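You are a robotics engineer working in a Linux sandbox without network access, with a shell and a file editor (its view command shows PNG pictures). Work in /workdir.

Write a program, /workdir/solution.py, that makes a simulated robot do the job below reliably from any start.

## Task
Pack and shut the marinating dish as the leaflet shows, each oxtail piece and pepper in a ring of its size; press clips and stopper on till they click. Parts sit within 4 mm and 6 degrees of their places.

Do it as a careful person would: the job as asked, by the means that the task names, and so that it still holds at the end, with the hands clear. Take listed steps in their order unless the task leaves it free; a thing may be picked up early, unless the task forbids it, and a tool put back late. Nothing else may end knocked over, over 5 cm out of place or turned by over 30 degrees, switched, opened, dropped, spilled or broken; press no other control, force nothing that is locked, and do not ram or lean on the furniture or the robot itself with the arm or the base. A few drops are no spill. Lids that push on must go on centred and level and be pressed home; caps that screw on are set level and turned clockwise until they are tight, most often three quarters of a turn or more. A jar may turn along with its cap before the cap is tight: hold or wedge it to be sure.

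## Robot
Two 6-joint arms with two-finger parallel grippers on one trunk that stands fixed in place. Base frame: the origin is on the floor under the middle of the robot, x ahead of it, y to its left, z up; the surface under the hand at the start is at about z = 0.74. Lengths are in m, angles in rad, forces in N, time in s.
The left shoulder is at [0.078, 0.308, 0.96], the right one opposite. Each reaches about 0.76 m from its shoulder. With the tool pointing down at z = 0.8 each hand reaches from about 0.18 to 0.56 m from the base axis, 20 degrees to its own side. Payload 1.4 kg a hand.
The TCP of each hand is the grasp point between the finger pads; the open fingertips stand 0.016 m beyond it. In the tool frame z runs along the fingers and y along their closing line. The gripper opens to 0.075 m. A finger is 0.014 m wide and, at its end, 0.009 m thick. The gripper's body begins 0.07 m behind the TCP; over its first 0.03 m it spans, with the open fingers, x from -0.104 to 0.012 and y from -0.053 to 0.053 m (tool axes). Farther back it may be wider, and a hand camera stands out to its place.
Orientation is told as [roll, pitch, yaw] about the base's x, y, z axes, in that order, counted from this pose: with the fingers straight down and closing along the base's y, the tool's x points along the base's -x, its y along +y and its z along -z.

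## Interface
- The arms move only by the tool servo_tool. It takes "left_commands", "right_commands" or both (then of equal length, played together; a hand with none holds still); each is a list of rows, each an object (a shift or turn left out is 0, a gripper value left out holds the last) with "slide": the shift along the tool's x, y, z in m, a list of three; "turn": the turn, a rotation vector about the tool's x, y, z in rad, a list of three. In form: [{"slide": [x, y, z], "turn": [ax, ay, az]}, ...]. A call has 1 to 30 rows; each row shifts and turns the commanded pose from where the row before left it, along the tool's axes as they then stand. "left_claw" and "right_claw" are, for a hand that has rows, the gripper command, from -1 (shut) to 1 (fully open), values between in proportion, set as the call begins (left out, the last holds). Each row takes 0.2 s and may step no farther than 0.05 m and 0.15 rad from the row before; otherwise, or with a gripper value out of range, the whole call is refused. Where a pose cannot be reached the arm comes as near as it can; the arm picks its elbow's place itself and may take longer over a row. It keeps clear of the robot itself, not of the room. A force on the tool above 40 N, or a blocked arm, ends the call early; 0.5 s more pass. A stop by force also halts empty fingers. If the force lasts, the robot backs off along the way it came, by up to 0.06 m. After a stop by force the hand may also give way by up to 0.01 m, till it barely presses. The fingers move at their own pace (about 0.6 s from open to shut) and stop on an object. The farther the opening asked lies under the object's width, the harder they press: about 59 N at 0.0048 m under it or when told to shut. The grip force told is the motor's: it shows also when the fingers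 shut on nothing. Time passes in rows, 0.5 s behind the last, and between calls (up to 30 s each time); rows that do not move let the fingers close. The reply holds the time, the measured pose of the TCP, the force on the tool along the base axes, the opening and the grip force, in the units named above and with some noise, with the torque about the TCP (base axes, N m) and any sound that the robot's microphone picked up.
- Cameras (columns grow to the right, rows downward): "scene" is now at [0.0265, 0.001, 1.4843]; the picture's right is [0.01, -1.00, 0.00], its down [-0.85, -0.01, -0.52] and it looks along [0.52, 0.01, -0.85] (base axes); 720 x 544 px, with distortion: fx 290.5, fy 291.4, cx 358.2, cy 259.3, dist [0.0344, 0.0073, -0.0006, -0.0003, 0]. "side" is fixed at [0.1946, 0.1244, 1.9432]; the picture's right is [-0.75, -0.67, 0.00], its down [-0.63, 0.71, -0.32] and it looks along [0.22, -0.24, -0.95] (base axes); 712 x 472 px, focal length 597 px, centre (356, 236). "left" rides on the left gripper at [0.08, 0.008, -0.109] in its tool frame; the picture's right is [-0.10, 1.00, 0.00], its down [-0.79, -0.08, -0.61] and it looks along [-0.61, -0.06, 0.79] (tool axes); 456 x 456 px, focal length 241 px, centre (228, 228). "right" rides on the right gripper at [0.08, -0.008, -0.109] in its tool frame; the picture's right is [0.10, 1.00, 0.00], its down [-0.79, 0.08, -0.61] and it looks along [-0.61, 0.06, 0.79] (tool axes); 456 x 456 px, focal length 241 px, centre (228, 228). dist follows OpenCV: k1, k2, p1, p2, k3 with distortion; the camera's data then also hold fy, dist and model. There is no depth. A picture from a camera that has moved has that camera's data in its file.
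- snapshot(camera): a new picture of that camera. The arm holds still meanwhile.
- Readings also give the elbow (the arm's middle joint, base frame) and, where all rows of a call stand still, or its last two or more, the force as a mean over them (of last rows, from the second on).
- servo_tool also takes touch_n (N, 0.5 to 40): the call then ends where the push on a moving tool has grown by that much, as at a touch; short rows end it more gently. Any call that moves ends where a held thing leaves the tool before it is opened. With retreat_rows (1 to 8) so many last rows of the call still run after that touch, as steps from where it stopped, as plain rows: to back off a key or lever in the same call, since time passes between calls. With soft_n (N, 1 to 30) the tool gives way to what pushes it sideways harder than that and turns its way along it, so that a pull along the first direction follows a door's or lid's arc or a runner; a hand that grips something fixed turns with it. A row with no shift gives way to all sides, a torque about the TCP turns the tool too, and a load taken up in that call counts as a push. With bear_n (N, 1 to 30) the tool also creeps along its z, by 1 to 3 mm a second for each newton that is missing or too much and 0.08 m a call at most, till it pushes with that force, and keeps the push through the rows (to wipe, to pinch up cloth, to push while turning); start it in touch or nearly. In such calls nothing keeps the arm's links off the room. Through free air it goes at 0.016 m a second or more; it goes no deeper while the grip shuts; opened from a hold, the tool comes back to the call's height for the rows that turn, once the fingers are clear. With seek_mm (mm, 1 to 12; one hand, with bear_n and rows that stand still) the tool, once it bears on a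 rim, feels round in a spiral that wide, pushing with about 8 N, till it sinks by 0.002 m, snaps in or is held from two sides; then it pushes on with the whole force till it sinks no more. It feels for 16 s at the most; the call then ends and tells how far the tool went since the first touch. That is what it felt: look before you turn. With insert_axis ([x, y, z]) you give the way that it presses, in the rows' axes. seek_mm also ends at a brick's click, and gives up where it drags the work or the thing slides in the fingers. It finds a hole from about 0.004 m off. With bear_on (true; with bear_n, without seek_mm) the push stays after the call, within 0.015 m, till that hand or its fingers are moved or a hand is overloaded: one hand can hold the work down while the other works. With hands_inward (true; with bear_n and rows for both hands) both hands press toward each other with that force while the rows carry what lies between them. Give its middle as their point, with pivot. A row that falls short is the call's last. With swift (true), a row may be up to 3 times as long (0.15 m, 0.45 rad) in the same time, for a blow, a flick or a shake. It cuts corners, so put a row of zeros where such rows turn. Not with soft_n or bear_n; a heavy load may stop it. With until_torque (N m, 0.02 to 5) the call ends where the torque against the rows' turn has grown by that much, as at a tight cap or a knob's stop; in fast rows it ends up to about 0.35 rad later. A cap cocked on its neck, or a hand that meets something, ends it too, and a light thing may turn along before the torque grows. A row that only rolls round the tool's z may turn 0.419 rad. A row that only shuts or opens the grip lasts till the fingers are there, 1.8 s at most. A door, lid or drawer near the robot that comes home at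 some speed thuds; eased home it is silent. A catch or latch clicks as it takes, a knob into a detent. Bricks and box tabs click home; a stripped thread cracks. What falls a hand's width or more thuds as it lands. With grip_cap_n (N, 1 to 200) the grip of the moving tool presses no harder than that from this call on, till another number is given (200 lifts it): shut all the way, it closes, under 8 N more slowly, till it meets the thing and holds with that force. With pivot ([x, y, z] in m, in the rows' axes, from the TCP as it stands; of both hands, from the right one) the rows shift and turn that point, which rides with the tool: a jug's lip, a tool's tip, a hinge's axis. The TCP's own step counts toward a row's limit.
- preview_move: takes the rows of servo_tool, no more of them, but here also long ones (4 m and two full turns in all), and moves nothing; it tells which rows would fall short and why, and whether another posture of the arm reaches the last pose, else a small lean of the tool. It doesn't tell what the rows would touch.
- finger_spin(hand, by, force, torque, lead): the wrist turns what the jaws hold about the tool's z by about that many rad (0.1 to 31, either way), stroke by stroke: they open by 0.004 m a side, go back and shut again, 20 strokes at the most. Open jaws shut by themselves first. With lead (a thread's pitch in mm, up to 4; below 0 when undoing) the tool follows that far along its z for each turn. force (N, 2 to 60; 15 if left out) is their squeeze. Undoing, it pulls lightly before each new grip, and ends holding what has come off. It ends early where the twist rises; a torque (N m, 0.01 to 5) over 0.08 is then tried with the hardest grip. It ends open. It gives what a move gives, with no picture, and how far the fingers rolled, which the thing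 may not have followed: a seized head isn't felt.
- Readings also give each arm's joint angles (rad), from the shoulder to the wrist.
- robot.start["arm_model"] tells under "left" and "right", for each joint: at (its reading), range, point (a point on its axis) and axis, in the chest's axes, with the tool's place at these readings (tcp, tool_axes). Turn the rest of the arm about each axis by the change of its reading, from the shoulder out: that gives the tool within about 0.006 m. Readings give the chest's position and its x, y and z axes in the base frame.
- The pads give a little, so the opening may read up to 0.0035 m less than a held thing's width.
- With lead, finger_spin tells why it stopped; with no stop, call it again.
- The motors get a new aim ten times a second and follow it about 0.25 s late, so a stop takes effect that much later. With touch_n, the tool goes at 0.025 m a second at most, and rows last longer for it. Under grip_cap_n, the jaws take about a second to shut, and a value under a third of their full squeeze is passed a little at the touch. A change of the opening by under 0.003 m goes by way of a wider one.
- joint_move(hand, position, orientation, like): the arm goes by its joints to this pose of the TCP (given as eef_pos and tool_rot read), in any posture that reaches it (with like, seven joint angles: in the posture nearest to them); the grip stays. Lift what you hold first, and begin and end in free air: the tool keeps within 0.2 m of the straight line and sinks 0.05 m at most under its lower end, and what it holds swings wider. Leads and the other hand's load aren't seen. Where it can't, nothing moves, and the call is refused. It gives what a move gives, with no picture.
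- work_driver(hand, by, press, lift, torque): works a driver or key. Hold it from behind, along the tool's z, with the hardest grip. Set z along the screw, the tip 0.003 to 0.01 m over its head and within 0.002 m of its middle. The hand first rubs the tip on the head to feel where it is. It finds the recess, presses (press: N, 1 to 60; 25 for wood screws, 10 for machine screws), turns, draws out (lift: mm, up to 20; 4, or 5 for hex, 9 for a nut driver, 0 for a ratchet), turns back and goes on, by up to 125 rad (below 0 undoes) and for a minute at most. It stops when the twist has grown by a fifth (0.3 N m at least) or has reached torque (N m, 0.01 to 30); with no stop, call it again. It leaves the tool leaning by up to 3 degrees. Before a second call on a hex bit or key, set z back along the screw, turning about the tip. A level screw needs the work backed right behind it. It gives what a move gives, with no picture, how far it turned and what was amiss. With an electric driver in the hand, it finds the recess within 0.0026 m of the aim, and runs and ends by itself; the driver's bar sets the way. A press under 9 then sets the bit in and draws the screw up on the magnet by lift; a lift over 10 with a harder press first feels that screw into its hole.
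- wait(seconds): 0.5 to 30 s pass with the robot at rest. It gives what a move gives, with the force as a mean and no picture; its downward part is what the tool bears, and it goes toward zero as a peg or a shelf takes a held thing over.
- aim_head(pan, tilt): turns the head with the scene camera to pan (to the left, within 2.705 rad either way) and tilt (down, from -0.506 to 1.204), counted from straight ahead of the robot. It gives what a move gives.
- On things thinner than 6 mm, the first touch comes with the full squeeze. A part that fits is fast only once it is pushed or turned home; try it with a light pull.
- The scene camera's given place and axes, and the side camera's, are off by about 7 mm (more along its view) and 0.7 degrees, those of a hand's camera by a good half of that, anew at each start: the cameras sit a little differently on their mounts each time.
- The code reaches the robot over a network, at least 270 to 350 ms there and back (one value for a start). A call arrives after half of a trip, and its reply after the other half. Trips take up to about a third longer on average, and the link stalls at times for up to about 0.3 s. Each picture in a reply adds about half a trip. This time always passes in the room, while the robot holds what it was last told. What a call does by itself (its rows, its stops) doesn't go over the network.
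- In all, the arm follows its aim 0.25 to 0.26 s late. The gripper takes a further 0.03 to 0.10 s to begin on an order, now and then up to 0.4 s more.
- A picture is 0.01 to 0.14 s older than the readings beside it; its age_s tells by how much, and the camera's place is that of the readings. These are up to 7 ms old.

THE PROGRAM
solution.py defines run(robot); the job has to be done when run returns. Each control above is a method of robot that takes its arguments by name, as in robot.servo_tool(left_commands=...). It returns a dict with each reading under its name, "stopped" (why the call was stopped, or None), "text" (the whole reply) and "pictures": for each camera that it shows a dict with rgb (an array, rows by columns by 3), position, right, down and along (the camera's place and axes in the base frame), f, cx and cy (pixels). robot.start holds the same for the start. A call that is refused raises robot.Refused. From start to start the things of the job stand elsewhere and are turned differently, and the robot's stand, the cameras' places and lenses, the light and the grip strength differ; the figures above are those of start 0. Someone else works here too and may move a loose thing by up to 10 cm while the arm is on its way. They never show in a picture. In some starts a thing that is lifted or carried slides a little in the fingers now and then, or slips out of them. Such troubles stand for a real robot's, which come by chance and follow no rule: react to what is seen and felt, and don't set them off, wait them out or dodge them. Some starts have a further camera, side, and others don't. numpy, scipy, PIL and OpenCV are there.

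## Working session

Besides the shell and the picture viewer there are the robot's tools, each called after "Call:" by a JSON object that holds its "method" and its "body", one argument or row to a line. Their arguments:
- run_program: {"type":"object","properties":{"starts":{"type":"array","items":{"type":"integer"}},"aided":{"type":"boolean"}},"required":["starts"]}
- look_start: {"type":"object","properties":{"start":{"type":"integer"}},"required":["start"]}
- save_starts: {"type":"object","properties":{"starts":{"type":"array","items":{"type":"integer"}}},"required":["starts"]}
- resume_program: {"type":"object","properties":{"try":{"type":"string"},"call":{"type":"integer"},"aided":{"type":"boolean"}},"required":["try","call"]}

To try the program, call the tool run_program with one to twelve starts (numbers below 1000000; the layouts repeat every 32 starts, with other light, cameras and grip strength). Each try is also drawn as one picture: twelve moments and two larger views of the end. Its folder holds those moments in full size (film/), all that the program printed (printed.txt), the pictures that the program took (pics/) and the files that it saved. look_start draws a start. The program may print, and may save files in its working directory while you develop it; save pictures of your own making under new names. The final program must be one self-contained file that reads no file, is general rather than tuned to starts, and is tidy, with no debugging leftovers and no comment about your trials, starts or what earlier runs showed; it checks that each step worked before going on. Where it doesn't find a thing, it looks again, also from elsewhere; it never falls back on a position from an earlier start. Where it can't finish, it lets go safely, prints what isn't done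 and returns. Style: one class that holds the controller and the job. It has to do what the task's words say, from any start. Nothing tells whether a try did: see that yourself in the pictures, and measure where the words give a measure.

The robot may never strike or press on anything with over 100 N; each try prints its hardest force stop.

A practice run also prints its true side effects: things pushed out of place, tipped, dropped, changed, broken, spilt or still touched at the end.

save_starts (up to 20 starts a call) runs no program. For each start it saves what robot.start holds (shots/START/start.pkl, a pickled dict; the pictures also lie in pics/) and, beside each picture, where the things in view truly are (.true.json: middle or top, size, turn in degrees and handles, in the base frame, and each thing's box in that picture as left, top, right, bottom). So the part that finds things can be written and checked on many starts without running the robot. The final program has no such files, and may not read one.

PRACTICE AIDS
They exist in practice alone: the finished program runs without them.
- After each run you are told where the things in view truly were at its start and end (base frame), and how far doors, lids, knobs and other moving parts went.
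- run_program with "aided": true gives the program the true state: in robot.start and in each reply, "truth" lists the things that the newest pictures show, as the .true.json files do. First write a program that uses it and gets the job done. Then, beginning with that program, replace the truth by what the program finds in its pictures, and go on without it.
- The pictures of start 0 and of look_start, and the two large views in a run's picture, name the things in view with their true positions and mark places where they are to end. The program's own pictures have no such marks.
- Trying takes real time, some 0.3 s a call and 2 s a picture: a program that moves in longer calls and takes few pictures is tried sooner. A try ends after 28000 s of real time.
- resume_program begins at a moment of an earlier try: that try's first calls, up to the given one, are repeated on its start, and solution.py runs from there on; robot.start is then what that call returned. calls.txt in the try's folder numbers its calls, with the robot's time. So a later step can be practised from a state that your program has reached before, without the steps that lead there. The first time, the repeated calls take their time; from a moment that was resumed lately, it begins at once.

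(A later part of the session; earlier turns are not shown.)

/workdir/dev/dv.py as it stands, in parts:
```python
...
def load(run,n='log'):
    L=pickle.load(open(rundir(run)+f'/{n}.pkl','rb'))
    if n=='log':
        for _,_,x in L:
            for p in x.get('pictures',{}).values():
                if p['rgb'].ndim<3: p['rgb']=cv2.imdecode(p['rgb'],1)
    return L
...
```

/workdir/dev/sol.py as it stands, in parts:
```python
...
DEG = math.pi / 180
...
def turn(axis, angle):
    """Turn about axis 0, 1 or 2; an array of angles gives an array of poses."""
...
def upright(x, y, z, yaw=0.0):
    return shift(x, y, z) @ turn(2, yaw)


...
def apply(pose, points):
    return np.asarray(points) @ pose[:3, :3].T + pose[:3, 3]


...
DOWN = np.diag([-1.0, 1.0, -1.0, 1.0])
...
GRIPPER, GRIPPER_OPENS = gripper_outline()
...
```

```bash
cd /workdir/dev; sed -n '76,96p;104,114p;283,295p' ../runs/028_start24/notes.txt | cut -c1-190; grep -h "!!" ../runs/02[2-8]*/notes.txt | grep -E "snap|pop|thud|click" | awk '{$1="";$2="";print}' | sort | uniq -c; cat sv.py
```

```text
128 334s PLAN small oxtail [289.5 199.8 744.0] left seat [307.8 -96.7 753.0] cost 3.7 w43 face 150 tilt 8 spin 120   cpu 0.3
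132 348s    locate small oxtail  sup 0.84 c0.72 seen 0.98 h0 moved [-1.4 -1.9 -0.1 -0.0 0.0 159.2] err[6.2 2.5 -0.1 0.3]
132 348s    locate tray  sup 0.91 c0.86 seen 0.87 h0 moved [0.9 1.5 -4.1 -0.2 -0.0 0.4] 
132 348s    locate large oxtail  sup 0.91 c0.68 seen 0.98 h0 moved [-1.5 2.2 -0.1 0.0 0.0 -173.6] err[1.9 1.8 -0.1 -4.8]
132 348s    locate large oxtail  sup 0.75 c0.72 seen 0.99 h0 moved [1.8 -2.3 -0.1 -0.0 -0.0 2.3] err[5.2 1.0 -0.1 -4.3]
132 348s    locate large oxtail  sup 0.75 c0.74 seen 0.99 h0 moved [-0.4 -1.4 -0.2 0.0 -0.0 5.6] err[6.4 2.3 -0.2 -3.1]
135 357s   lower [36.0 13.0 0.0] at [1.2 -0.2 0.7] F[-0.3 0.6 0.2] M[-0.4 0.4] lag[0.1 1.1 -2.4]
137 359s    hold sup 0.58 c0.56 seen 0.69 h0 gap 37.3 moved [-0.1 0.4 -0.0 0.0 0.0 2.1] err[5.0 3.1 -0.2 2.3]
137 359s  take True gap 37.3
140 366s    hold sup 0.64 c0.54 seen 0.69 h0 gap 37.3 moved [0.0 -0.0 0.0 0.0 0.0 0.1] err[8.1 -0.4 -1.9 2.5]
140 366s    locate rack  sup 0.56 c0.49 seen 0.76 h35 moved [1.0 1.2 -2.8 0.7 0.1 0.2] err[7.0 -0.4 -2.8 0.1]
140 366s   aim: tool off [-11.4 -3.2 -73.7 -0.0 0.0 -0.0] world [1.5 -2.5 74.6] TRUE[-0.2 -2.7 74.0 -0.3] tilt 1 EST[0.8 -2.9 72.3]
142 371s   lower [52.0 17.0] at [-0.8 0.2 18.2] F[-0.1 0.4 0.1] M[0.0 0.5] lag[0.9 0.0 -3.0]
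143 371s    hold sup 0.59 c0.51 seen 0.68 h0 gap 37.3 moved [0.1 -0.1 0.1 0.0 0.0 1.6] err[7.9 1.2 -0.8 4.1]
143 371s    locate rack  sup 0.55 c0.49 seen 0.58 h26 moved [1.2 -0.7 -2.5 0.8 0.1 0.1] err[7.6 0.9 -2.5 0.2]
143 371s   aim: tool off [-1.1 -1.1 -18.0 -0.1 0.0 -0.0] world [-1.3 -1.1 18.0] TRUE[-1.9 -1.1 17.0 -0.3] tilt 0 EST[-1.5 -0.6 16.0]
150 392s   touch 7 at [0.8 -0.7 0.9] F[0.1 -1.0 0.1] M[-0.1 0.2] lag[-0.4 -0.2 -1.1]
151 392s    hold sup 0.75 c0.56 seen 0.67 h0 gap 37.3 moved [-0.0 -0.3 0.2 0.0 0.0 -2.0] err[8.1 1.0 -0.9 2.0]
151 392s    locate rack NONE sup 0.42 c0.33 seen 0.44 h4 moved [-4.4 -7.6 -1.1 0.2 0.7 0.3] err[15.5 -3.0 -1.1 0.5]
151 392s SETBACK the rack is not where it was seen
154 402s   lower [13.0] at [1.0 -0.0 15.0] F[0.0 -0.5 0.8] M[0.4 0.0] lag[-0.3 -0.6 -2.8]
169 443s    locate large oxtail  sup 0.69 c0.68 seen 0.99 h0 moved [-3.9 -0.7 0.0 0.0 0.0 -2.9] err[10.2 1.0 0.0 -6.0]
172 452s   lower [36.0 13.0 0.0] at [1.0 1.5 2.5] F[-0.7 -0.2 -0.5] M[-0.5 -0.1] lag[1.2 -2.8 -5.1]
174 454s    hold sup 0.60 c0.61 seen 0.74 h0 gap 40.0 moved [-1.3 1.7 -0.6 -0.0 -0.0 4.1] err[10.9 2.0 -0.4 4.2]
174 454s  take True gap 40.0
177 460s    hold sup 0.66 c0.62 seen 0.73 h0 gap 40.0 moved [-0.4 -0.5 -0.2 0.0 0.0 -2.4] err[10.9 -1.6 -1.5 2.1]
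177 460s    locate rack  sup 0.49 c0.47 seen 0.76 h22 moved [0.7 3.4 0.0 0.1 0.2 -0.1] err[7.9 -2.0 0.0 -0.2]
177 460s   aim: tool off [-17.2 0.6 -65.3 0.1 -0.0 -0.0] world [-0.7 0.8 67.5] TRUE[-2.7 2.2 69.0 0.4] tilt 1 EST[-0.1 1.0 67.6]
179 466s   lower [52.0 17.0] at [0.7 0.2 18.1] F[0.0 0.2 -0.5] M[0.1 0.3] lag[0.8 -1.1 -2.1]
180 466s    hold sup 0.68 c0.66 seen 0.74 h0 gap 40.0 moved [0.3 0.3 0.3 0.0 0.0 -1.6] err[10.4 -1.4 -1.5 1.2]
180 466s    locate rack NONE sup 0.43 c0.45 seen 0.58 h11 moved [-0.2 0.8 -0.1 0.2 0.1 -0.1] err[7.1 -2.3 -0.1 -0.2]
180 466s SETBACK the rack is not where it was seen
418 1059s   aim: tool off [11.1 -1.8 -77.9 -0.2 -0.0 -0.0] world [-0.7 1.6 78.7] TRUE[-0.9 2.9 74.0 -3.3] tilt 1 EST[1.1 1.3 71.0]
420 1065s   lower [52.0 17.0] at [-1.0 -1.0 17.7] F[-0.1 0.0 -0.5] M[-0.1 0.1] lag[2.2 0.9 -2.5]
421 1065s    hold sup 0.84 c0.70 seen 0.59 h0 gap 38.8 moved [0.1 0.2 -0.1 -0.0 -0.0 -0.3] err[6.3 0.1 -3.1 -5.4]
421 1065s    locate rack  sup 0.64 c0.43 seen 0.36 h0 moved [-0.5 -0.3 -2.2 0.8 1.3 -0.4] err[5.8 -2.2 -2.2 -0.0]
421 1065s   aim: tool off [0.4 -1.0 -14.4 -0.2 0.0 -0.1] world [-1.9 -0.1 14.3] TRUE[-4.3 0.8 13.0 -3.3] tilt 1 EST[-1.0 1.4 9.9]
428 1086s   touch 7 at [1.8 0.8 1.5] F[0.5 -0.1 -1.6] M[0.1 -0.1] lag[2.3 -0.6 1.9]
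429 1086s    hold sup 0.79 c0.64 seen 0.59 h0 gap 38.8 moved [-0.2 0.4 0.5 0.0 0.0 -1.9] err[6.6 1.2 -2.4 -7.1]
429 1086s    locate rack  sup 0.59 c0.54 seen 0.33 h0 moved [0.0 2.1 -1.9 0.4 0.6 0.4] err[3.7 -2.3 -1.9 0.4]
429 1086s   aim: tool off [3.7 1.6 0.5 -0.2 0.0 -0.0] world [4.0 0.8 0.1] TRUE[-2.6 -1.8 0.0 -3.3] tilt 1 EST[2.8 -3.0 -2.9]
434 1100s   touch 5 at [1.5 0.7 0.0] F[1.0 -0.6 -0.9] M[0.1 -0.1] lag[3.1 -1.8 2.7]
435 1100s    hold sup 0.80 c0.66 seen 0.61 h0 gap 38.7 moved [0.3 -0.1 -0.3 -0.0 0.0 -0.6] err[6.4 0.2 -3.0 -7.6]
435 1100s    locate rack NONE sup 0.40 c0.13 seen 0.34 h0 moved [0.2 -1.9 -0.9 0.8 0.9 -0.6] err[5.6 -2.0 -0.9 -0.2]
435 1100s SETBACK the rack is not where it was seen
      5   !! pop
      1   !! pop, pop
     37   !! snap
# sv.py RUN:k,k RUN:k ... : show logged hand pictures with what was fitted
from dv import *
ims=[]
for a in sys.argv[1:]:
    run,ks=a.split(':');L=load(run);V=views(run,L)
    for k in map(int,ks.split(',')):
        k=max(i for i in range(k+1) if L[i][2].get('pictures'))
        ims.append(draw(V[k],V[k].items,2,label=f'{run[-2:]}:{k}')[:580] if k in V else cv2.resize(list(L[k][2]['pictures'].values())[0]['rgb'][110:400,130:586],None,fx=2,fy=2,interpolation=cv2.INTER_CUBIC))
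    del L,V
save(grid(ims,min(len(ims),2)))
```

```bash
cd /workdir/dev; python sv.py 028_start24:151,180,429,435
```

```text
(no output)
```

View /workdir/dev/img/m.png

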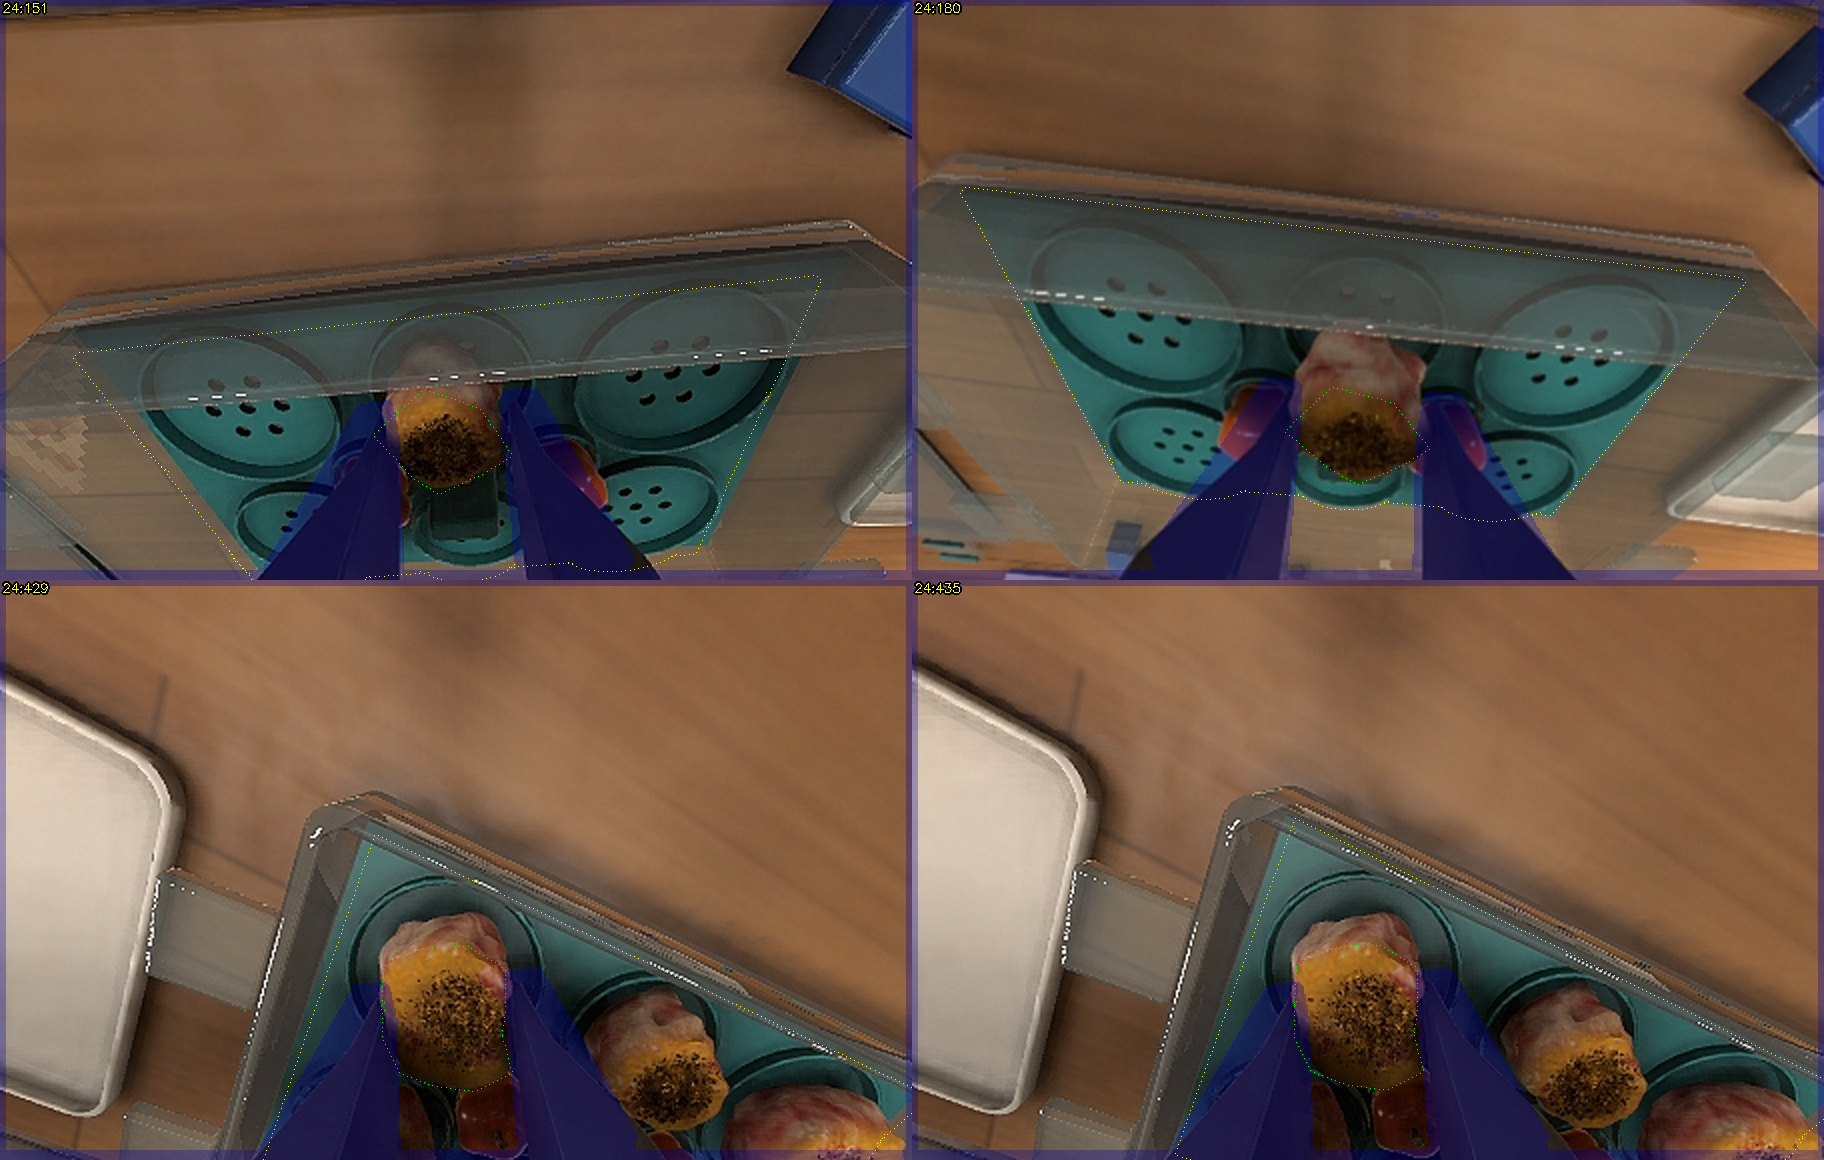

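```bash
cd /workdir/dev; sed -n '516,540p' ../runs/028_start24/notes.txt | cut -c1-190; echo; grep -B7 -A1 -E "SETBACK" ../runs/028_start25/notes.txt | cut -c1-200; grep -E "CORRECT|CONFIRM|SLIDE" ../runs/028_start25/notes.txt ../runs/028_start19/notes.txt -h | cut -c1-130
```

```text
726 1804s survey 17 dish[7.4 -1.3 -0.0 -0.5] clip[6.6 0.4 0.0 -2.3] stop[12.2 0.9 0.0 -84.4]
726 1804s PLAN lid [349.8 -93.4 792.0] right seat [350.4 -92.3 792.0] cost 1.8 w40 face 225 tilt 0 spin 0  SLIDE[0.0 -25.0 0.0 0.0 0.0 -0.0] cpu 25.2
728 1834s    locate lid  sup 0.74 c0.72 seen 0.59 h0 moved [0.6 -0.6 -0.6 0.0 0.1 -0.0] err[7.3 -0.7 -1.6 -0.4]
731 1842s   lower [36.0 13.0 0.0] at [-0.0 -0.0 1.1] F[0.8 -0.2 0.6] M[0.0 0.0] lag[-4.7 0.9 -0.3]
732 1843s  take True gap 38.5
733 1845s   lead [352.4 -93.2 825.8] F[-4.4 -0.4 0.7] M[-1.8 2.0] lag[27.9 10.8 8.5]
734 1847s   lead [352.8 -93.4 825.9] F[-7.2 -1.6 0.6] M[1.3 -2.3] lag[31.5 9.7 8.8]
735 1849s   lead [353.4 -93.7 826.0] F[-7.3 -0.9 0.1] M[0.5 -0.2] lag[45.8 13.2 13.6]
736 1851s   lead [355.8 -93.6 826.0] F[-7.7 0.4 1.1] M[-3.2 3.3] lag[58.3 16.5 19.4]
737 1852s   lead [358.4 -93.5 825.9] F[-8.3 -1.5 0.0] M[-2.5 2.0] lag[58.4 16.7 19.7]
738 1854s   lead [360.0 -93.2 826.1] F[-9.0 -0.3 0.6] M[-3.2 2.7] lag[59.5 16.6 19.7]
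739 1856s   !! pop 
739 1856s   lead [373.5 -93.2 826.4] F[-8.8 0.3 1.2] M[-4.1 4.2] lag[61.6 19.3 25.1]
742 1863s  CONFIRM lid True TRUE[-1.0 0.1 1.0 0.0] tilt 0 EST[0.0 -0.0 0.0]
744 1869s survey 17 dish[11.9 -1.0 -0.0 -1.5] clip[6.6 0.4 0.0 -2.3] stop[12.2 0.9 0.0 -84.4]
744 1869s PLAN clip [226.6 8.4 740.0] right REST [372.0 -404.0 740.0] cost 5.8 w16 face 0 tilt 0 spin 45 skew 0 roll 12  cpu 3.9
746 1880s    locate clip  sup 0.97 c0.55 seen 0.99 h0 moved [-1.3 -1.4 -0.3 0.0 -0.0 2.0] err[7.4 -1.4 -0.3 -0.3]
746 1880s    locate dish  sup 0.82 c0.88 seen 0.33 h0 moved [-1.3 4.3 -0.5 -0.3 0.0 1.6] err[7.6 -2.4 -0.5 0.0]
749 1887s   lower [36.0 13.0 0.0] at [-0.7 -0.7 9.2] F[-2.0 -2.2 5.3] M[1.4 -3.9] lag[1.0 1.2 -10.1]
749 1887s SETBACK the hand does not get down to the clip
753 1898s survey 17 dish[7.6 -2.4 -0.0 0.0] clip[7.4 -1.4 0.0 -0.3] stop[12.2 0.9 0.0 -84.4]
754 1898s survey 17 dish[7.6 -2.4 -0.0 0.0] clip[7.4 -1.4 0.0 -0.3] stop[12.2 0.9 0.0 -84.4]
754 1898s PLAN clip [227.4 6.6 740.0] right REST [372.0 -404.0 740.0] cost 8.2 w16 face 0 tilt -15 spin 255 skew 0 roll 0  cpu 3.6
756 1910s    locate clip  sup 0.90 c0.62 seen 0.99 h0 moved [-1.0 -0.2 -0.1 -0.0 -0.0 -0.1] err[7.2 -2.4 -0.1 -0.4]
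756 1910s    locate dish  sup 0.68 c0.74 seen 0.43 h0 moved [0.1 -0.4 -0.3 -0.1 -0.1 0.0] err[8.0 -2.3 -0.3 0.1]

51 143s  CONFIRM rack True TRUE[-0.0 -2.0 0.0 -0.0] tilt 0 EST[0.0 -1.0 0.0]
54 154s survey 17 dish[2.2 -8.5 -0.0 0.2] lid[2.2 -7.9 -0.0 0.2] pepp[2.1 -6.1 0.0 13.3] pepp[2.3 -7.2 0.0 -79.3] larg[3.9 -3.0 0.0 171.1] larg[6.6 -3.6 0.0 170.9] larg[0.8 -7.5 -0.0 -10.0] larg[1.2 -
68 193s survey 17 dish[2.2 -8.5 -0.0 0.2] lid[2.2 -7.9 -0.0 0.2] pepp[2.1 -6.1 0.0 13.3] pepp[2.3 -7.2 0.0 -79.3] larg[3.9 -3.0 0.0 171.1] larg[6.6 -3.6 0.0 170.9] larg[0.8 -7.5 -0.0 -10.0] larg[1.2 -
68 193s calibrated right [-0.3 0.2 1.0 2.4 -1.2 2.5] [15.2 -11.8 -2.7 -0.2 -0.7 -0.0] [0.4 -2.1 1.4 -0.2 0.3 0.3]
68 193s PLAN pepper [548.1 -29.1 740.0] right seat [357.9 -244.5 753.0] cost 4.1 w31 face 90 tilt -8 spin 270   cpu 0.2
70 202s    locate pepper  sup 0.73 c0.76 seen 0.98 h0 moved [-3.0 0.3 0.0 0.0 0.0 0.0] err[5.0 -6.3 0.0 13.3]
73 209s   lower [36.0 13.0 0.0] at [1.9 0.9 6.5] F[-1.0 -1.1 -0.2] M[0.2 -0.1] lag[-0.8 -0.1 -2.9]
73 209s SETBACK the hand does not get down to the pepper
78 221s survey 17 dish[2.2 -8.5 -0.0 0.2] lid[2.2 -7.9 -0.0 0.2] pepp[5.0 -6.3 0.0 13.3] pepp[2.3 -7.2 0.0 -79.3] larg[3.9 -3.0 0.0 171.1] larg[6.6 -3.6 0.0 170.9] larg[0.8 -7.5 -0.0 -10.0] larg[1.2 -
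--
192 504s    locate rack  sup 0.90 c0.65 seen 0.68 h32 moved [0.8 -1.8 0.7 -0.2 -0.1 0.0] err[2.5 -7.9 -0.4 0.1]
192 504s   sits rack True [0.8 -1.8 0.7 -0.2 -0.1 0.0]
192 504s  CONFIRM rack True TRUE[1.0 -2.0 0.0 -0.0] tilt 0 EST[0.8 -1.8 0.0]
192 504s PLAN small oxtail [233.9 -119.3 740.0] right seat [419.7 -207.2 753.0] cost 5.8 w43 face 0 tilt 16 spin 270   cpu 0.1
194 509s    locate small oxtail  sup 0.82 c0.65 seen 0.98 h0 moved [1.6 2.7 -0.1 -0.0 0.0 -19.0] err[0.5 -5.1 -0.1 -1.8]
194 509s    locate dish  sup 0.74 c0.70 seen 0.45 h7 moved [1.4 1.0 -0.6 0.6 -0.1 -0.0] err[1.8 -6.2 -0.6 0.1]
197 517s   !!   right hand out of reach, approached as far as the arm can: row 3 (row 3: the arm would meet the robot's body; short by 0.006 m and 0.0 rad)
197 517s SETBACK the right hand met something on its way down
201 528s survey 17 dish[1.8 -6.2 -0.0 0.1] lid[2.2 -7.9 -0.0 0.2] larg[3.9 -3.0 0.0 171.1] larg[6.6 -3.6 0.0 170.9] larg[1.1 -7.3 -0.0 -3.4] larg[1.2 -5.3 -0.0 168.9] smal[0.5 -5.1 0.0 -1.8] clip[1.7 
--
262 686s   lower [36.0 13.0 0.0] at [-0.6 0.0 -0.1] F[-0.4 -0.3 0.4] M[-0.1 -0.1] lag[0.4 1.7 -0.3]
269 704s   touch 6 at [2.9 0.9 1.4] F[-0.3 -0.3 -0.2] M[0.1 0.1] lag[1.2 0.7 1.7]
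273 712s    locate rack  sup 0.82 c0.61 seen 0.53 h18 moved [0.1 0.2 0.2 -0.9 0.5 -0.0] err[-0.5 -8.7 0.2 0.1]
273 712s    locate small oxtail  sup 0.88 c0.78 seen 0.99 h0 moved [-0.6 -2.6 0.0 0.0 -0.0 -2.8] err[0.1 -9.6 0.9 -2.8]
273 712s   sits small oxtail False [-0.6 -2.6 0.0 0.0 -0.0 -2.8]
273 712s  CORRECT small oxtail TRUE[0.6 -2.2 0.0 1.3] tilt 0 EST[-0.6 -2.6 0.0]
277 724s   lower [36.0 13.0 0.0] at [0.2 1.0 8.5] F[-2.6 0.7 8.2] M[-3.0 -2.0] lag[-1.7 1.2 -9.8]
277 724s SETBACK the hand does not get down to the small oxtail
277 724s  CONFIRM small oxtail False TRUE[0.6 -2.2 0.0 1.3] tilt 0 EST[-0.6 -2.6 0.0]
--
335 866s    locate small oxtail  sup 0.91 c0.78 seen 0.99 h0 moved [-0.2 -2.8 0.0 0.0 -0.0 2.5] err[-0.1 -9.4 0.3 -1.3]
335 866s   sits small oxtail True [-0.2 -2.8 0.0 0.0 -0.0 2.5]
335 866s  CONFIRM small oxtail True TRUE[-0.4 -3.2 0.0 -9.2] tilt 0 EST[-0.8 -2.7 0.0]
335 866s PLAN large oxtail [286.2 7.1 744.0] right seat [411.6 -283.2 753.0] cost 5.2 w48 face 345 tilt 0 spin 285   cpu 1.3
338 877s    locate large oxtail  sup 0.81 c0.78 seen 0.99 h0 moved [0.9 -0.6 0.0 0.0 -0.0 5.4] err[0.1 -5.5 0.0 -3.9]
338 877s    locate tray  sup 0.94 c0.90 seen 0.77 h0 moved [-0.2 2.2 0.2 -0.0 -0.5 -0.0] 
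340 882s   !!   right hand out of reach, approached as far as the arm can: row 4 (row 4: the arm would meet the robot's body; short by 0.006 m and 0.0 rad)
340 882s SETBACK the right hand met something on its way down
345 895s survey 17 dish[0.4 -7.8 -0.0 0.3] lid[2.2 -7.9 -0.0 0.2] larg[3.9 -3.0 0.0 171.1] larg[6.6 -3.6 0.0 170.9] larg[0.1 -5.5 -0.0 -3.9] larg[3.9 -2.5 -0.0 -4.2] clip[1.7 -7.1 0.0 0.4] clip[3.2 -6
51 143s  CONFIRM rack True TRUE[-0.0 -2.0 0.0 -0.0] tilt 0 EST[0.0 -1.0 0.0]
107 292s  CONFIRM pepper True TRUE[1.8 -0.6 0.0 80.1] tilt 0 EST[1.0 -1.0 0.0]
134 364s  CONFIRM pepper True TRUE[-0.4 -1.0 0.0 -14.9] tilt 0 EST[0.1 -0.8 0.0]
172 454s  CONFIRM small oxtail True TRUE[-0.4 -0.4 0.0 -1.8] tilt 0 EST[0.0 -0.4 0.0]
174 459s PLAN rack [355.5 -208.7 746.0] right seat [354.5 -208.7 746.0] cost 4.1 w10 face 0 tilt 16 spin 0  SLIDE[0.0 -25.0 0.0 0.
192 504s  CONFIRM rack True TRUE[1.0 -2.0 0.0 -0.0] tilt 0 EST[0.8 -1.8 0.0]
225 591s  CONFIRM small oxtail False 
258 674s  CORRECT small oxtail TRUE[0.6 -2.2 0.0 0.3] tilt 0 EST[-0.2 -2.3 0.0]
273 712s  CORRECT small oxtail TRUE[0.6 -2.2 0.0 1.3] tilt 0 EST[-0.6 -2.6 0.0]
277 724s  CONFIRM small oxtail False TRUE[0.6 -2.2 0.0 1.3] tilt 0 EST[-0.6 -2.6 0.0]
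319 823s  CORRECT small oxtail TRUE[-3.7 -4.6 0.0 -10.2] tilt 0 EST[-4.4 -5.4 0.0]
335 866s  CONFIRM small oxtail True TRUE[-0.4 -3.2 0.0 -9.2] tilt 0 EST[-0.8 -2.7 0.0]
368 950s  CONFIRM large oxtail True TRUE[-1.0 -0.1 0.0 2.1] tilt 0 EST[-0.6 -0.4 0.0]
390 1009s  CONFIRM large oxtail False 
422 1090s  CONFIRM large oxtail True TRUE[-0.8 2.5 0.0 1.3] tilt 0 EST[0.1 1.5 0.0]
446 1154s  CONFIRM large oxtail False 
481 1244s  CONFIRM large oxtail True TRUE[-0.2 -0.3 0.0 -3.2] tilt 0 EST[-1.7 -0.5 0.0]
520 1338s  CONFIRM large oxtail True TRUE[-1.3 1.7 0.0 5.7] tilt 0 EST[-1.2 0.9 0.0]
546 1398s  CONFIRM lid True TRUE[0.0 -1.0 1.0 0.0] tilt 0 EST[0.0 -0.4 0.0]
589 1480s  CONFIRM clip True TRUE[-0.0 4.5 9.0 0.0] tilt 0 EST[0.0 0.0 0.0]
610 1524s  CONFIRM clip True TRUE[-0.0 0.5 10.0 0.0] tilt 0 EST[-0.0 -0.0 0.0]
628 1563s  CONFIRM clip True TRUE[-0.0 0.5 11.0 0.0] tilt 0 EST[-0.0 -0.0 0.0]
655 1614s  CONFIRM clip True TRUE[1.0 -0.5 10.0 0.0] tilt 0 EST[-0.0 -0.0 0.0]
673 1652s  CONFIRM stopper True TRUE[1.0 -1.0 7.5 -70.0] tilt 1 EST[-0.0 -0.0 0.0]
56 155s  CORRECT rack TRUE[-1.9 -2.1 0.0 -0.0] tilt 0 EST[-1.9 -1.2 0.0]
72 198s  CONFIRM rack True TRUE[0.0 -1.0 0.0 1.0] tilt 0 EST[0.4 0.3 0.0]
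119 326s  CORRECT pepper TRUE[0.1 2.2 0.0 -49.9] tilt 0 EST[-0.2 1.9 0.0]
132 355s  CONFIRM pepper True TRUE[0.2 0.2 0.0 -50.9] tilt 0 EST[-0.1 -0.0 0.0]
163 429s  CORRECT pepper TRUE[-1.2 -1.9 0.0 52.1] tilt 0 EST[-2.0 -1.3 0.0]
178 465s  CONFIRM pepper True TRUE[0.9 0.3 0.0 52.1] tilt 0 EST[-0.4 0.6 0.0]
207 533s  CORRECT small oxtail TRUE[4.1 1.2 -4.0 -1.6] tilt 11 EST[1.4 3.1 0.0]
221 568s  CORRECT small oxtail TRUE[-2.2 -2.3 -3.0 -0.6] tilt 8 EST[-2.8 -0.7 0.0]
236 606s  CONFIRM small oxtail True TRUE[1.0 -0.6 -3.0 -0.6] tilt 8 EST[-0.6 0.9 0.0]
261 662s  CONFIRM small oxtail True TRUE[-0.5 -0.4 0.0 -0.9] tilt 0 EST[-0.5 0.4 0.0]
```

```bash
cd /workdir/dev; cat > t2.py <<'EOF'
from dv import *
def rd(r,h):
    roll,pitch,yaw=r[h+'_tool_rot'];return upright(*r[h+'_eef_pos'],yaw)@turn(1,pitch)@turn(0,roll)@DOWN
for d in sorted(glob.glob('/workdir/runs/02[0-9]_*')):
    try: L=pickle.load(open(d+'/log.pkl','rb'))
    except Exception: continue
    for k,(n,kw,r) in enumerate(L):
        if n=='servo_tool' and 'would meet' in r['text']:
            h='right' if 'right_commands' in kw else 'left';P=rd(r,h);g=r[h+'_finger_gap']
            p=apply(P,GRIPPER+GRIPPER_OPENS*g);i=p[:,0].argmin()
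            print(d[-11:],k,h,P[:3,3],'rot',np.round(np.array(r[h+'_tool_rot'])/DEG),'minx',p[i],GRIPPER[i],'q',r[h+'_joint angles'],r[h+'_elbow'])
    del L
EOF
python t2.py; ls p*.py; grep -l preview p*.py
```

```text
024_start19 355 right [0.267 0.088 0.825] rot [ -3.   6. 121.] minx [0.159 0.155 0.911] [-0.104  0.053 -0.1  ] q [1.199, 0.892, 0.0, 1.185, 1.087, 1.677, -0.909] [0.1444, -0.089, 1.1284]
028_start24 311 right [0.269 0.147 0.815] rot [ -4.  -3. 133.] minx [0.157 0.177 0.916] [-0.104  0.053 -0.1  ] q [1.21, 0.998, 0.0, 0.997, 1.059, 1.557, -1.117] [0.146, -0.073, 1.1022]
028_start25 197 right [ 0.226 -0.095  0.793] rot [ -3. -18.  94.] minx [ 0.163 -0.03   0.917] [-0.104  0.053 -0.1  ] q [0.89, 0.148, 0.0, 2.487, 0.229, 1.401, -0.712] [0.0975, -0.253, 1.2212]
028_start25 340 right [0.277 0.039 0.816] rot [ -4.  -1. 142.] minx [0.159 0.056 0.913] [-0.104  0.053 -0.1  ] q [1.11, 0.611, 0.0, 1.698, 0.768, 1.573, -1.363] [0.1334, -0.1495, 1.178]
p1.py
p10.py
p11.py
p12.py
p2.py
p3.py
p4.py
p5.py
p6.py
p7.py
p8.py
p9.py
pat.py
pbase.py
pdev.py
p2.py
p3.py
p7.py
```

```bash
cd /workdir/dev; sed -n '/^178 /,/^236 /p' ../runs/028_start19/notes.txt | grep -E "PLAN|aim|hold|touch|locate small|take" | cut -c1-190; python sv.py 028_start19:182,186,207,236
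```

```text
178 465s PLAN small oxtail [284.1 132.6 744.0] right seat [355.4 -182.0 753.0] cost 5.0 w43 face 315 tilt 8 spin 315   cpu 0.3
180 470s    locate small oxtail  sup 0.84 c0.77 seen 0.98 h0 moved [-1.5 -2.6 0.1 0.0 -0.0 152.4] err[-3.1 -8.0 0.1 -0.7]
185 481s    hold sup 0.79 c0.65 seen 0.66 h0 gap 40.0 moved [-0.2 0.0 0.0 -0.0 -0.0 1.3] err[-4.2 -8.0 -0.3 0.8]
185 481s  take True gap 40.0
188 490s    hold sup 0.70 c0.59 seen 0.66 h0 gap 40.0 moved [-0.1 -0.2 0.0 -0.0 -0.0 0.7] err[-0.6 -10.9 -1.3 1.3]
188 490s   aim: tool off [-5.5 -1.5 -69.1 0.0 -0.0 -0.0] world [-3.2 -1.3 69.2] TRUE[4.6 -0.2 71.0 0.4] tilt 1 EST[3.5 -0.3 69.5]
191 496s    hold sup 0.74 c0.67 seen 0.66 h0 gap 40.0 moved [0.1 0.0 -0.0 -0.0 -0.0 0.7] err[-0.5 -10.8 -2.1 2.5]
191 496s   aim: tool off [-3.2 -0.3 -17.1 -0.0 -0.0 0.0] world [1.0 -0.2 17.4] TRUE[0.6 0.8 19.0 -0.6] tilt 1 EST[-0.8 0.6 17.0]
194 504s   touch 3 at [0.1 0.1 14.4] F[-0.5 0.2 2.5] M[1.3 -1.0] lag[0.3 -0.2 -6.5]
195 504s    hold sup 0.77 c0.66 seen 0.66 h0 gap 40.0 moved [0.1 0.0 -0.1 -0.0 -0.0 -0.4] err[-0.6 -10.4 -1.9 2.3]
195 504s   aim: tool off [-13.3 0.1 1.8 0.1 0.0 0.1] world [13.4 -0.3 -0.1] TRUE[1.4 0.3 16.0 -0.6] tilt 1 EST[-11.7 6.4 -0.3]
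202 525s   touch 7 at [-0.1 -0.2 -11.0] F[0.0 -0.8 -0.9] M[0.3 0.0] lag[0.7 1.1 -0.2]
203 525s    hold sup 0.42 c0.47 seen 0.81 h0 gap 40.0 moved [-0.2 -0.3 0.0 0.0 0.0 -12.4] err[12.3 -10.3 -16.2 -10.1]
203 525s   aim: tool off [1.0 -0.3 -0.1 0.0 0.0 0.1] world [-1.0 -0.3 -0.0] TRUE[5.0 -1.5 5.0 -0.6] tilt 1 EST[1.0 -0.2 0.1]
207 533s    locate small oxtail  sup 0.78 c0.77 seen 0.99 h0 moved [0.8 3.3 -0.0 -0.0 -0.0 5.3] err[-0.4 -11.8 5.7 -3.9]
217 560s   touch 5 at [2.5 -0.3 0.2] F[-1.4 0.6 -0.6] M[0.3 -0.1] lag[0.9 1.0 -0.4]
221 568s    locate small oxtail  sup 0.79 c0.79 seen 0.99 h0 moved [-2.7 -1.0 0.1 -0.0 -0.0 5.8] err[-2.1 -12.4 5.0 0.8]
232 598s   touch 6 at [0.4 -0.1 0.2] F[0.6 0.6 0.4] M[-0.3 0.0] lag[1.3 0.4 -0.0]
```

View /workdir/dev/img/m.png

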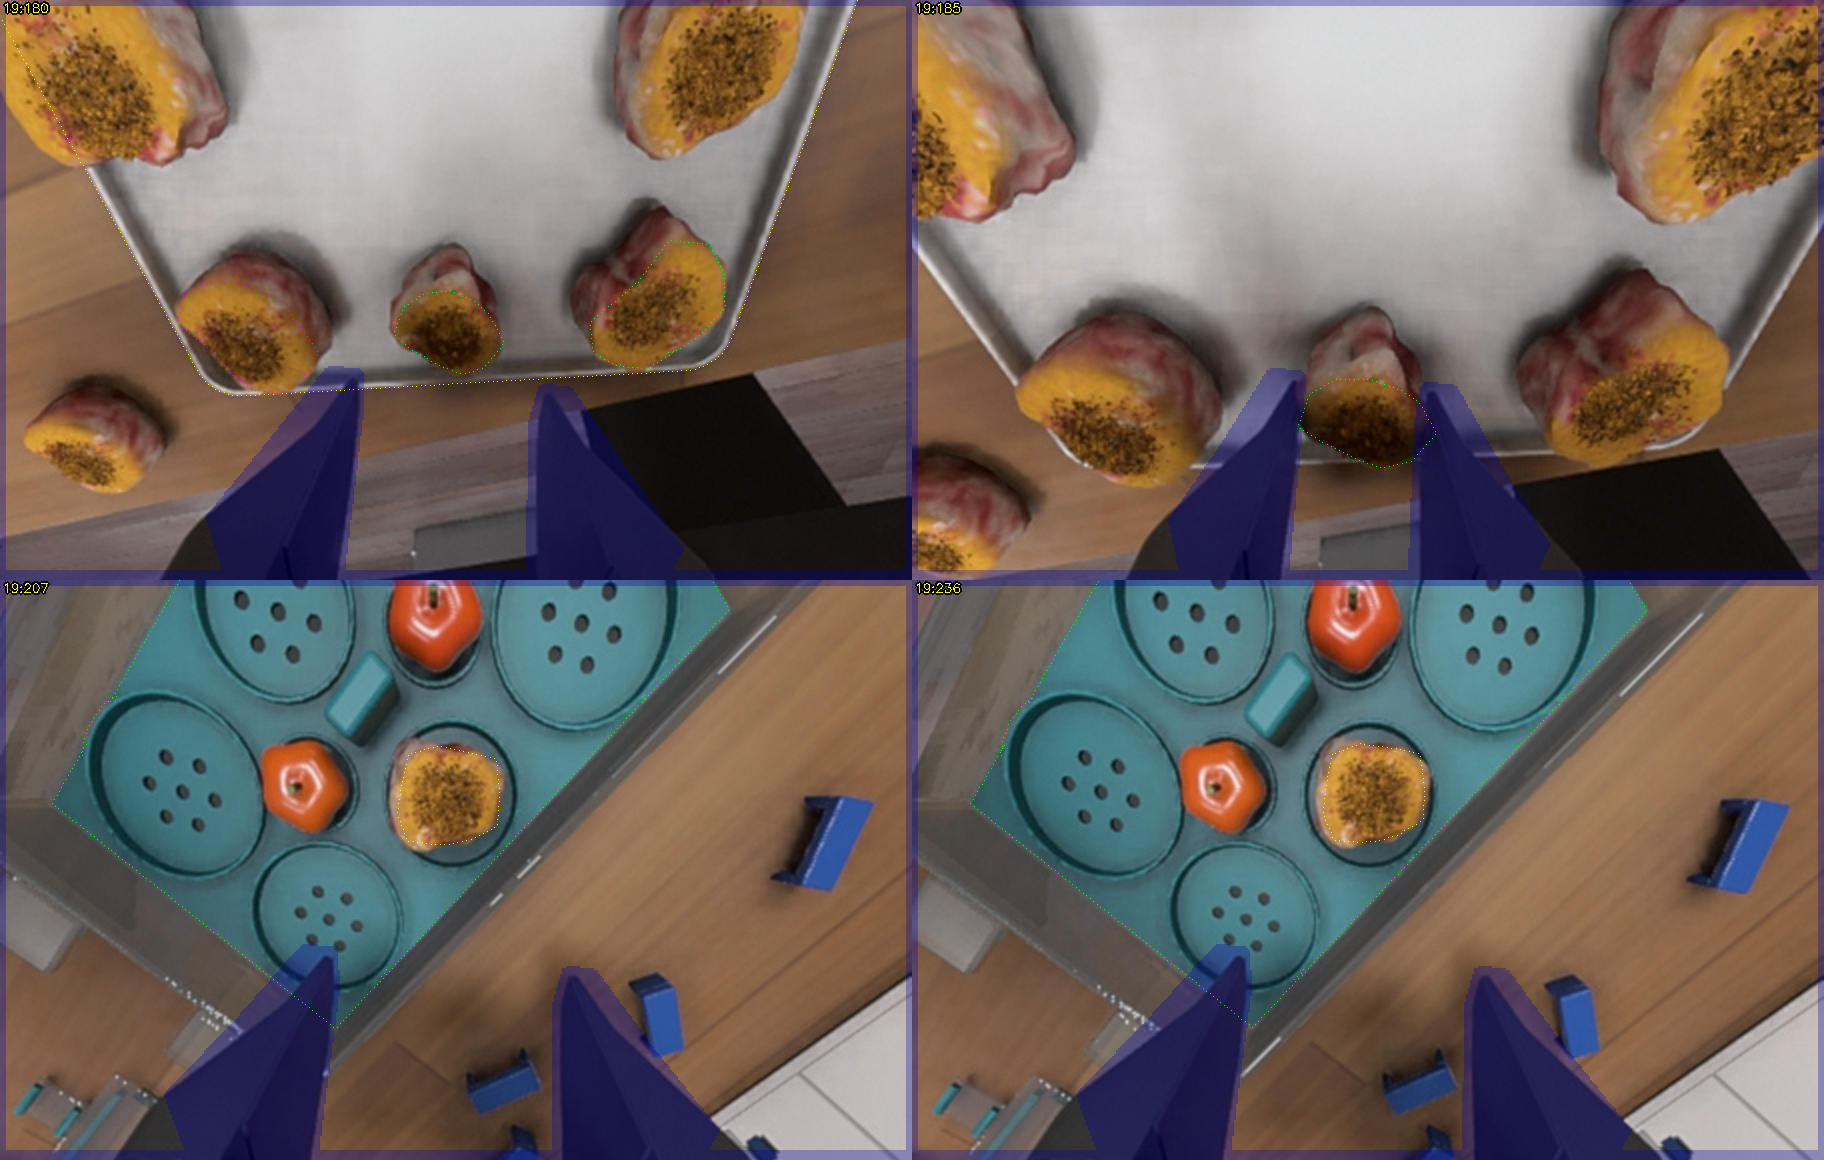

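```bash
cd /workdir/dev; cat p7.py | head -40; sed -n '/^194 /p;/^191 /p;/^193 /p' ../runs/028_start19/notes.txt | cut -c1-190; python sv.py 028_start19:195,203
```

```text
def run(robot):
    s=DishPacker(robot);rng=np.random.default_rng(1);out=[];h='right'
    cur=s.reading(h)
    def rows(P): return [{"slide":t[:3].tolist(),"turn":t[3:].tolist()} for t in (between(a,b) for a,b in zip([cur]+P,P))]
    t0=_tm.time()
    while len(out)<420 and _tm.time()-t0<450:
        y=rng.uniform(-.5,.15);z=rng.choice([.765,.765,.8,.84,.88]);yaw=rng.uniform(-180,180)*DEG;tilt=rng.uniform(-35,35)*DEG;roll=rng.choice([0,0,-15,15])*DEG
        P=[upright(x,y,z,yaw)@turn(1,-tilt)@turn(0,roll)@DOWN for x in np.arange(.33,.129,-.008)]
        q=inverse(h,np.array(P));ok=(np.minimum(q-LOWEST,HIGHEST-q).min(1)>.03)&(q[:,2]>CRANK+.1)
        if not ok[:6].all(): continue
        P=P[:np.r_[ok,False].argmin()]
        pre=[shift(.03,0,.95-z)@P[0]]
        try: t=robot.preview_move(right_commands=rows(pre+P))['text']
        except robot.Refused as e: t='REF '+str(e)
        out.append((P,t))
    _pk.dump(out,open('prev.pkl','wb'));print(len(out),out[0][1][:300],out[1][1][:300])
191 496s    hold sup 0.74 c0.67 seen 0.66 h0 gap 40.0 moved [0.1 0.0 -0.0 -0.0 -0.0 0.7] err[-0.5 -10.8 -2.1 2.5]
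191 496s    locate rack  sup 0.72 c0.58 seen 0.48 h29 moved [-0.0 0.2 -0.3 0.1 0.0 -0.0] err[-1.9 -11.5 -0.3 -0.5]
191 496s   aim: tool off [-3.2 -0.3 -17.1 -0.0 -0.0 0.0] world [1.0 -0.2 17.4] TRUE[0.6 0.8 19.0 -0.6] tilt 1 EST[-0.8 0.6 17.0]
194 504s   touch 3 at [0.1 0.1 14.4] F[-0.5 0.2 2.5] M[1.3 -1.0] lag[0.3 -0.2 -6.5]
```

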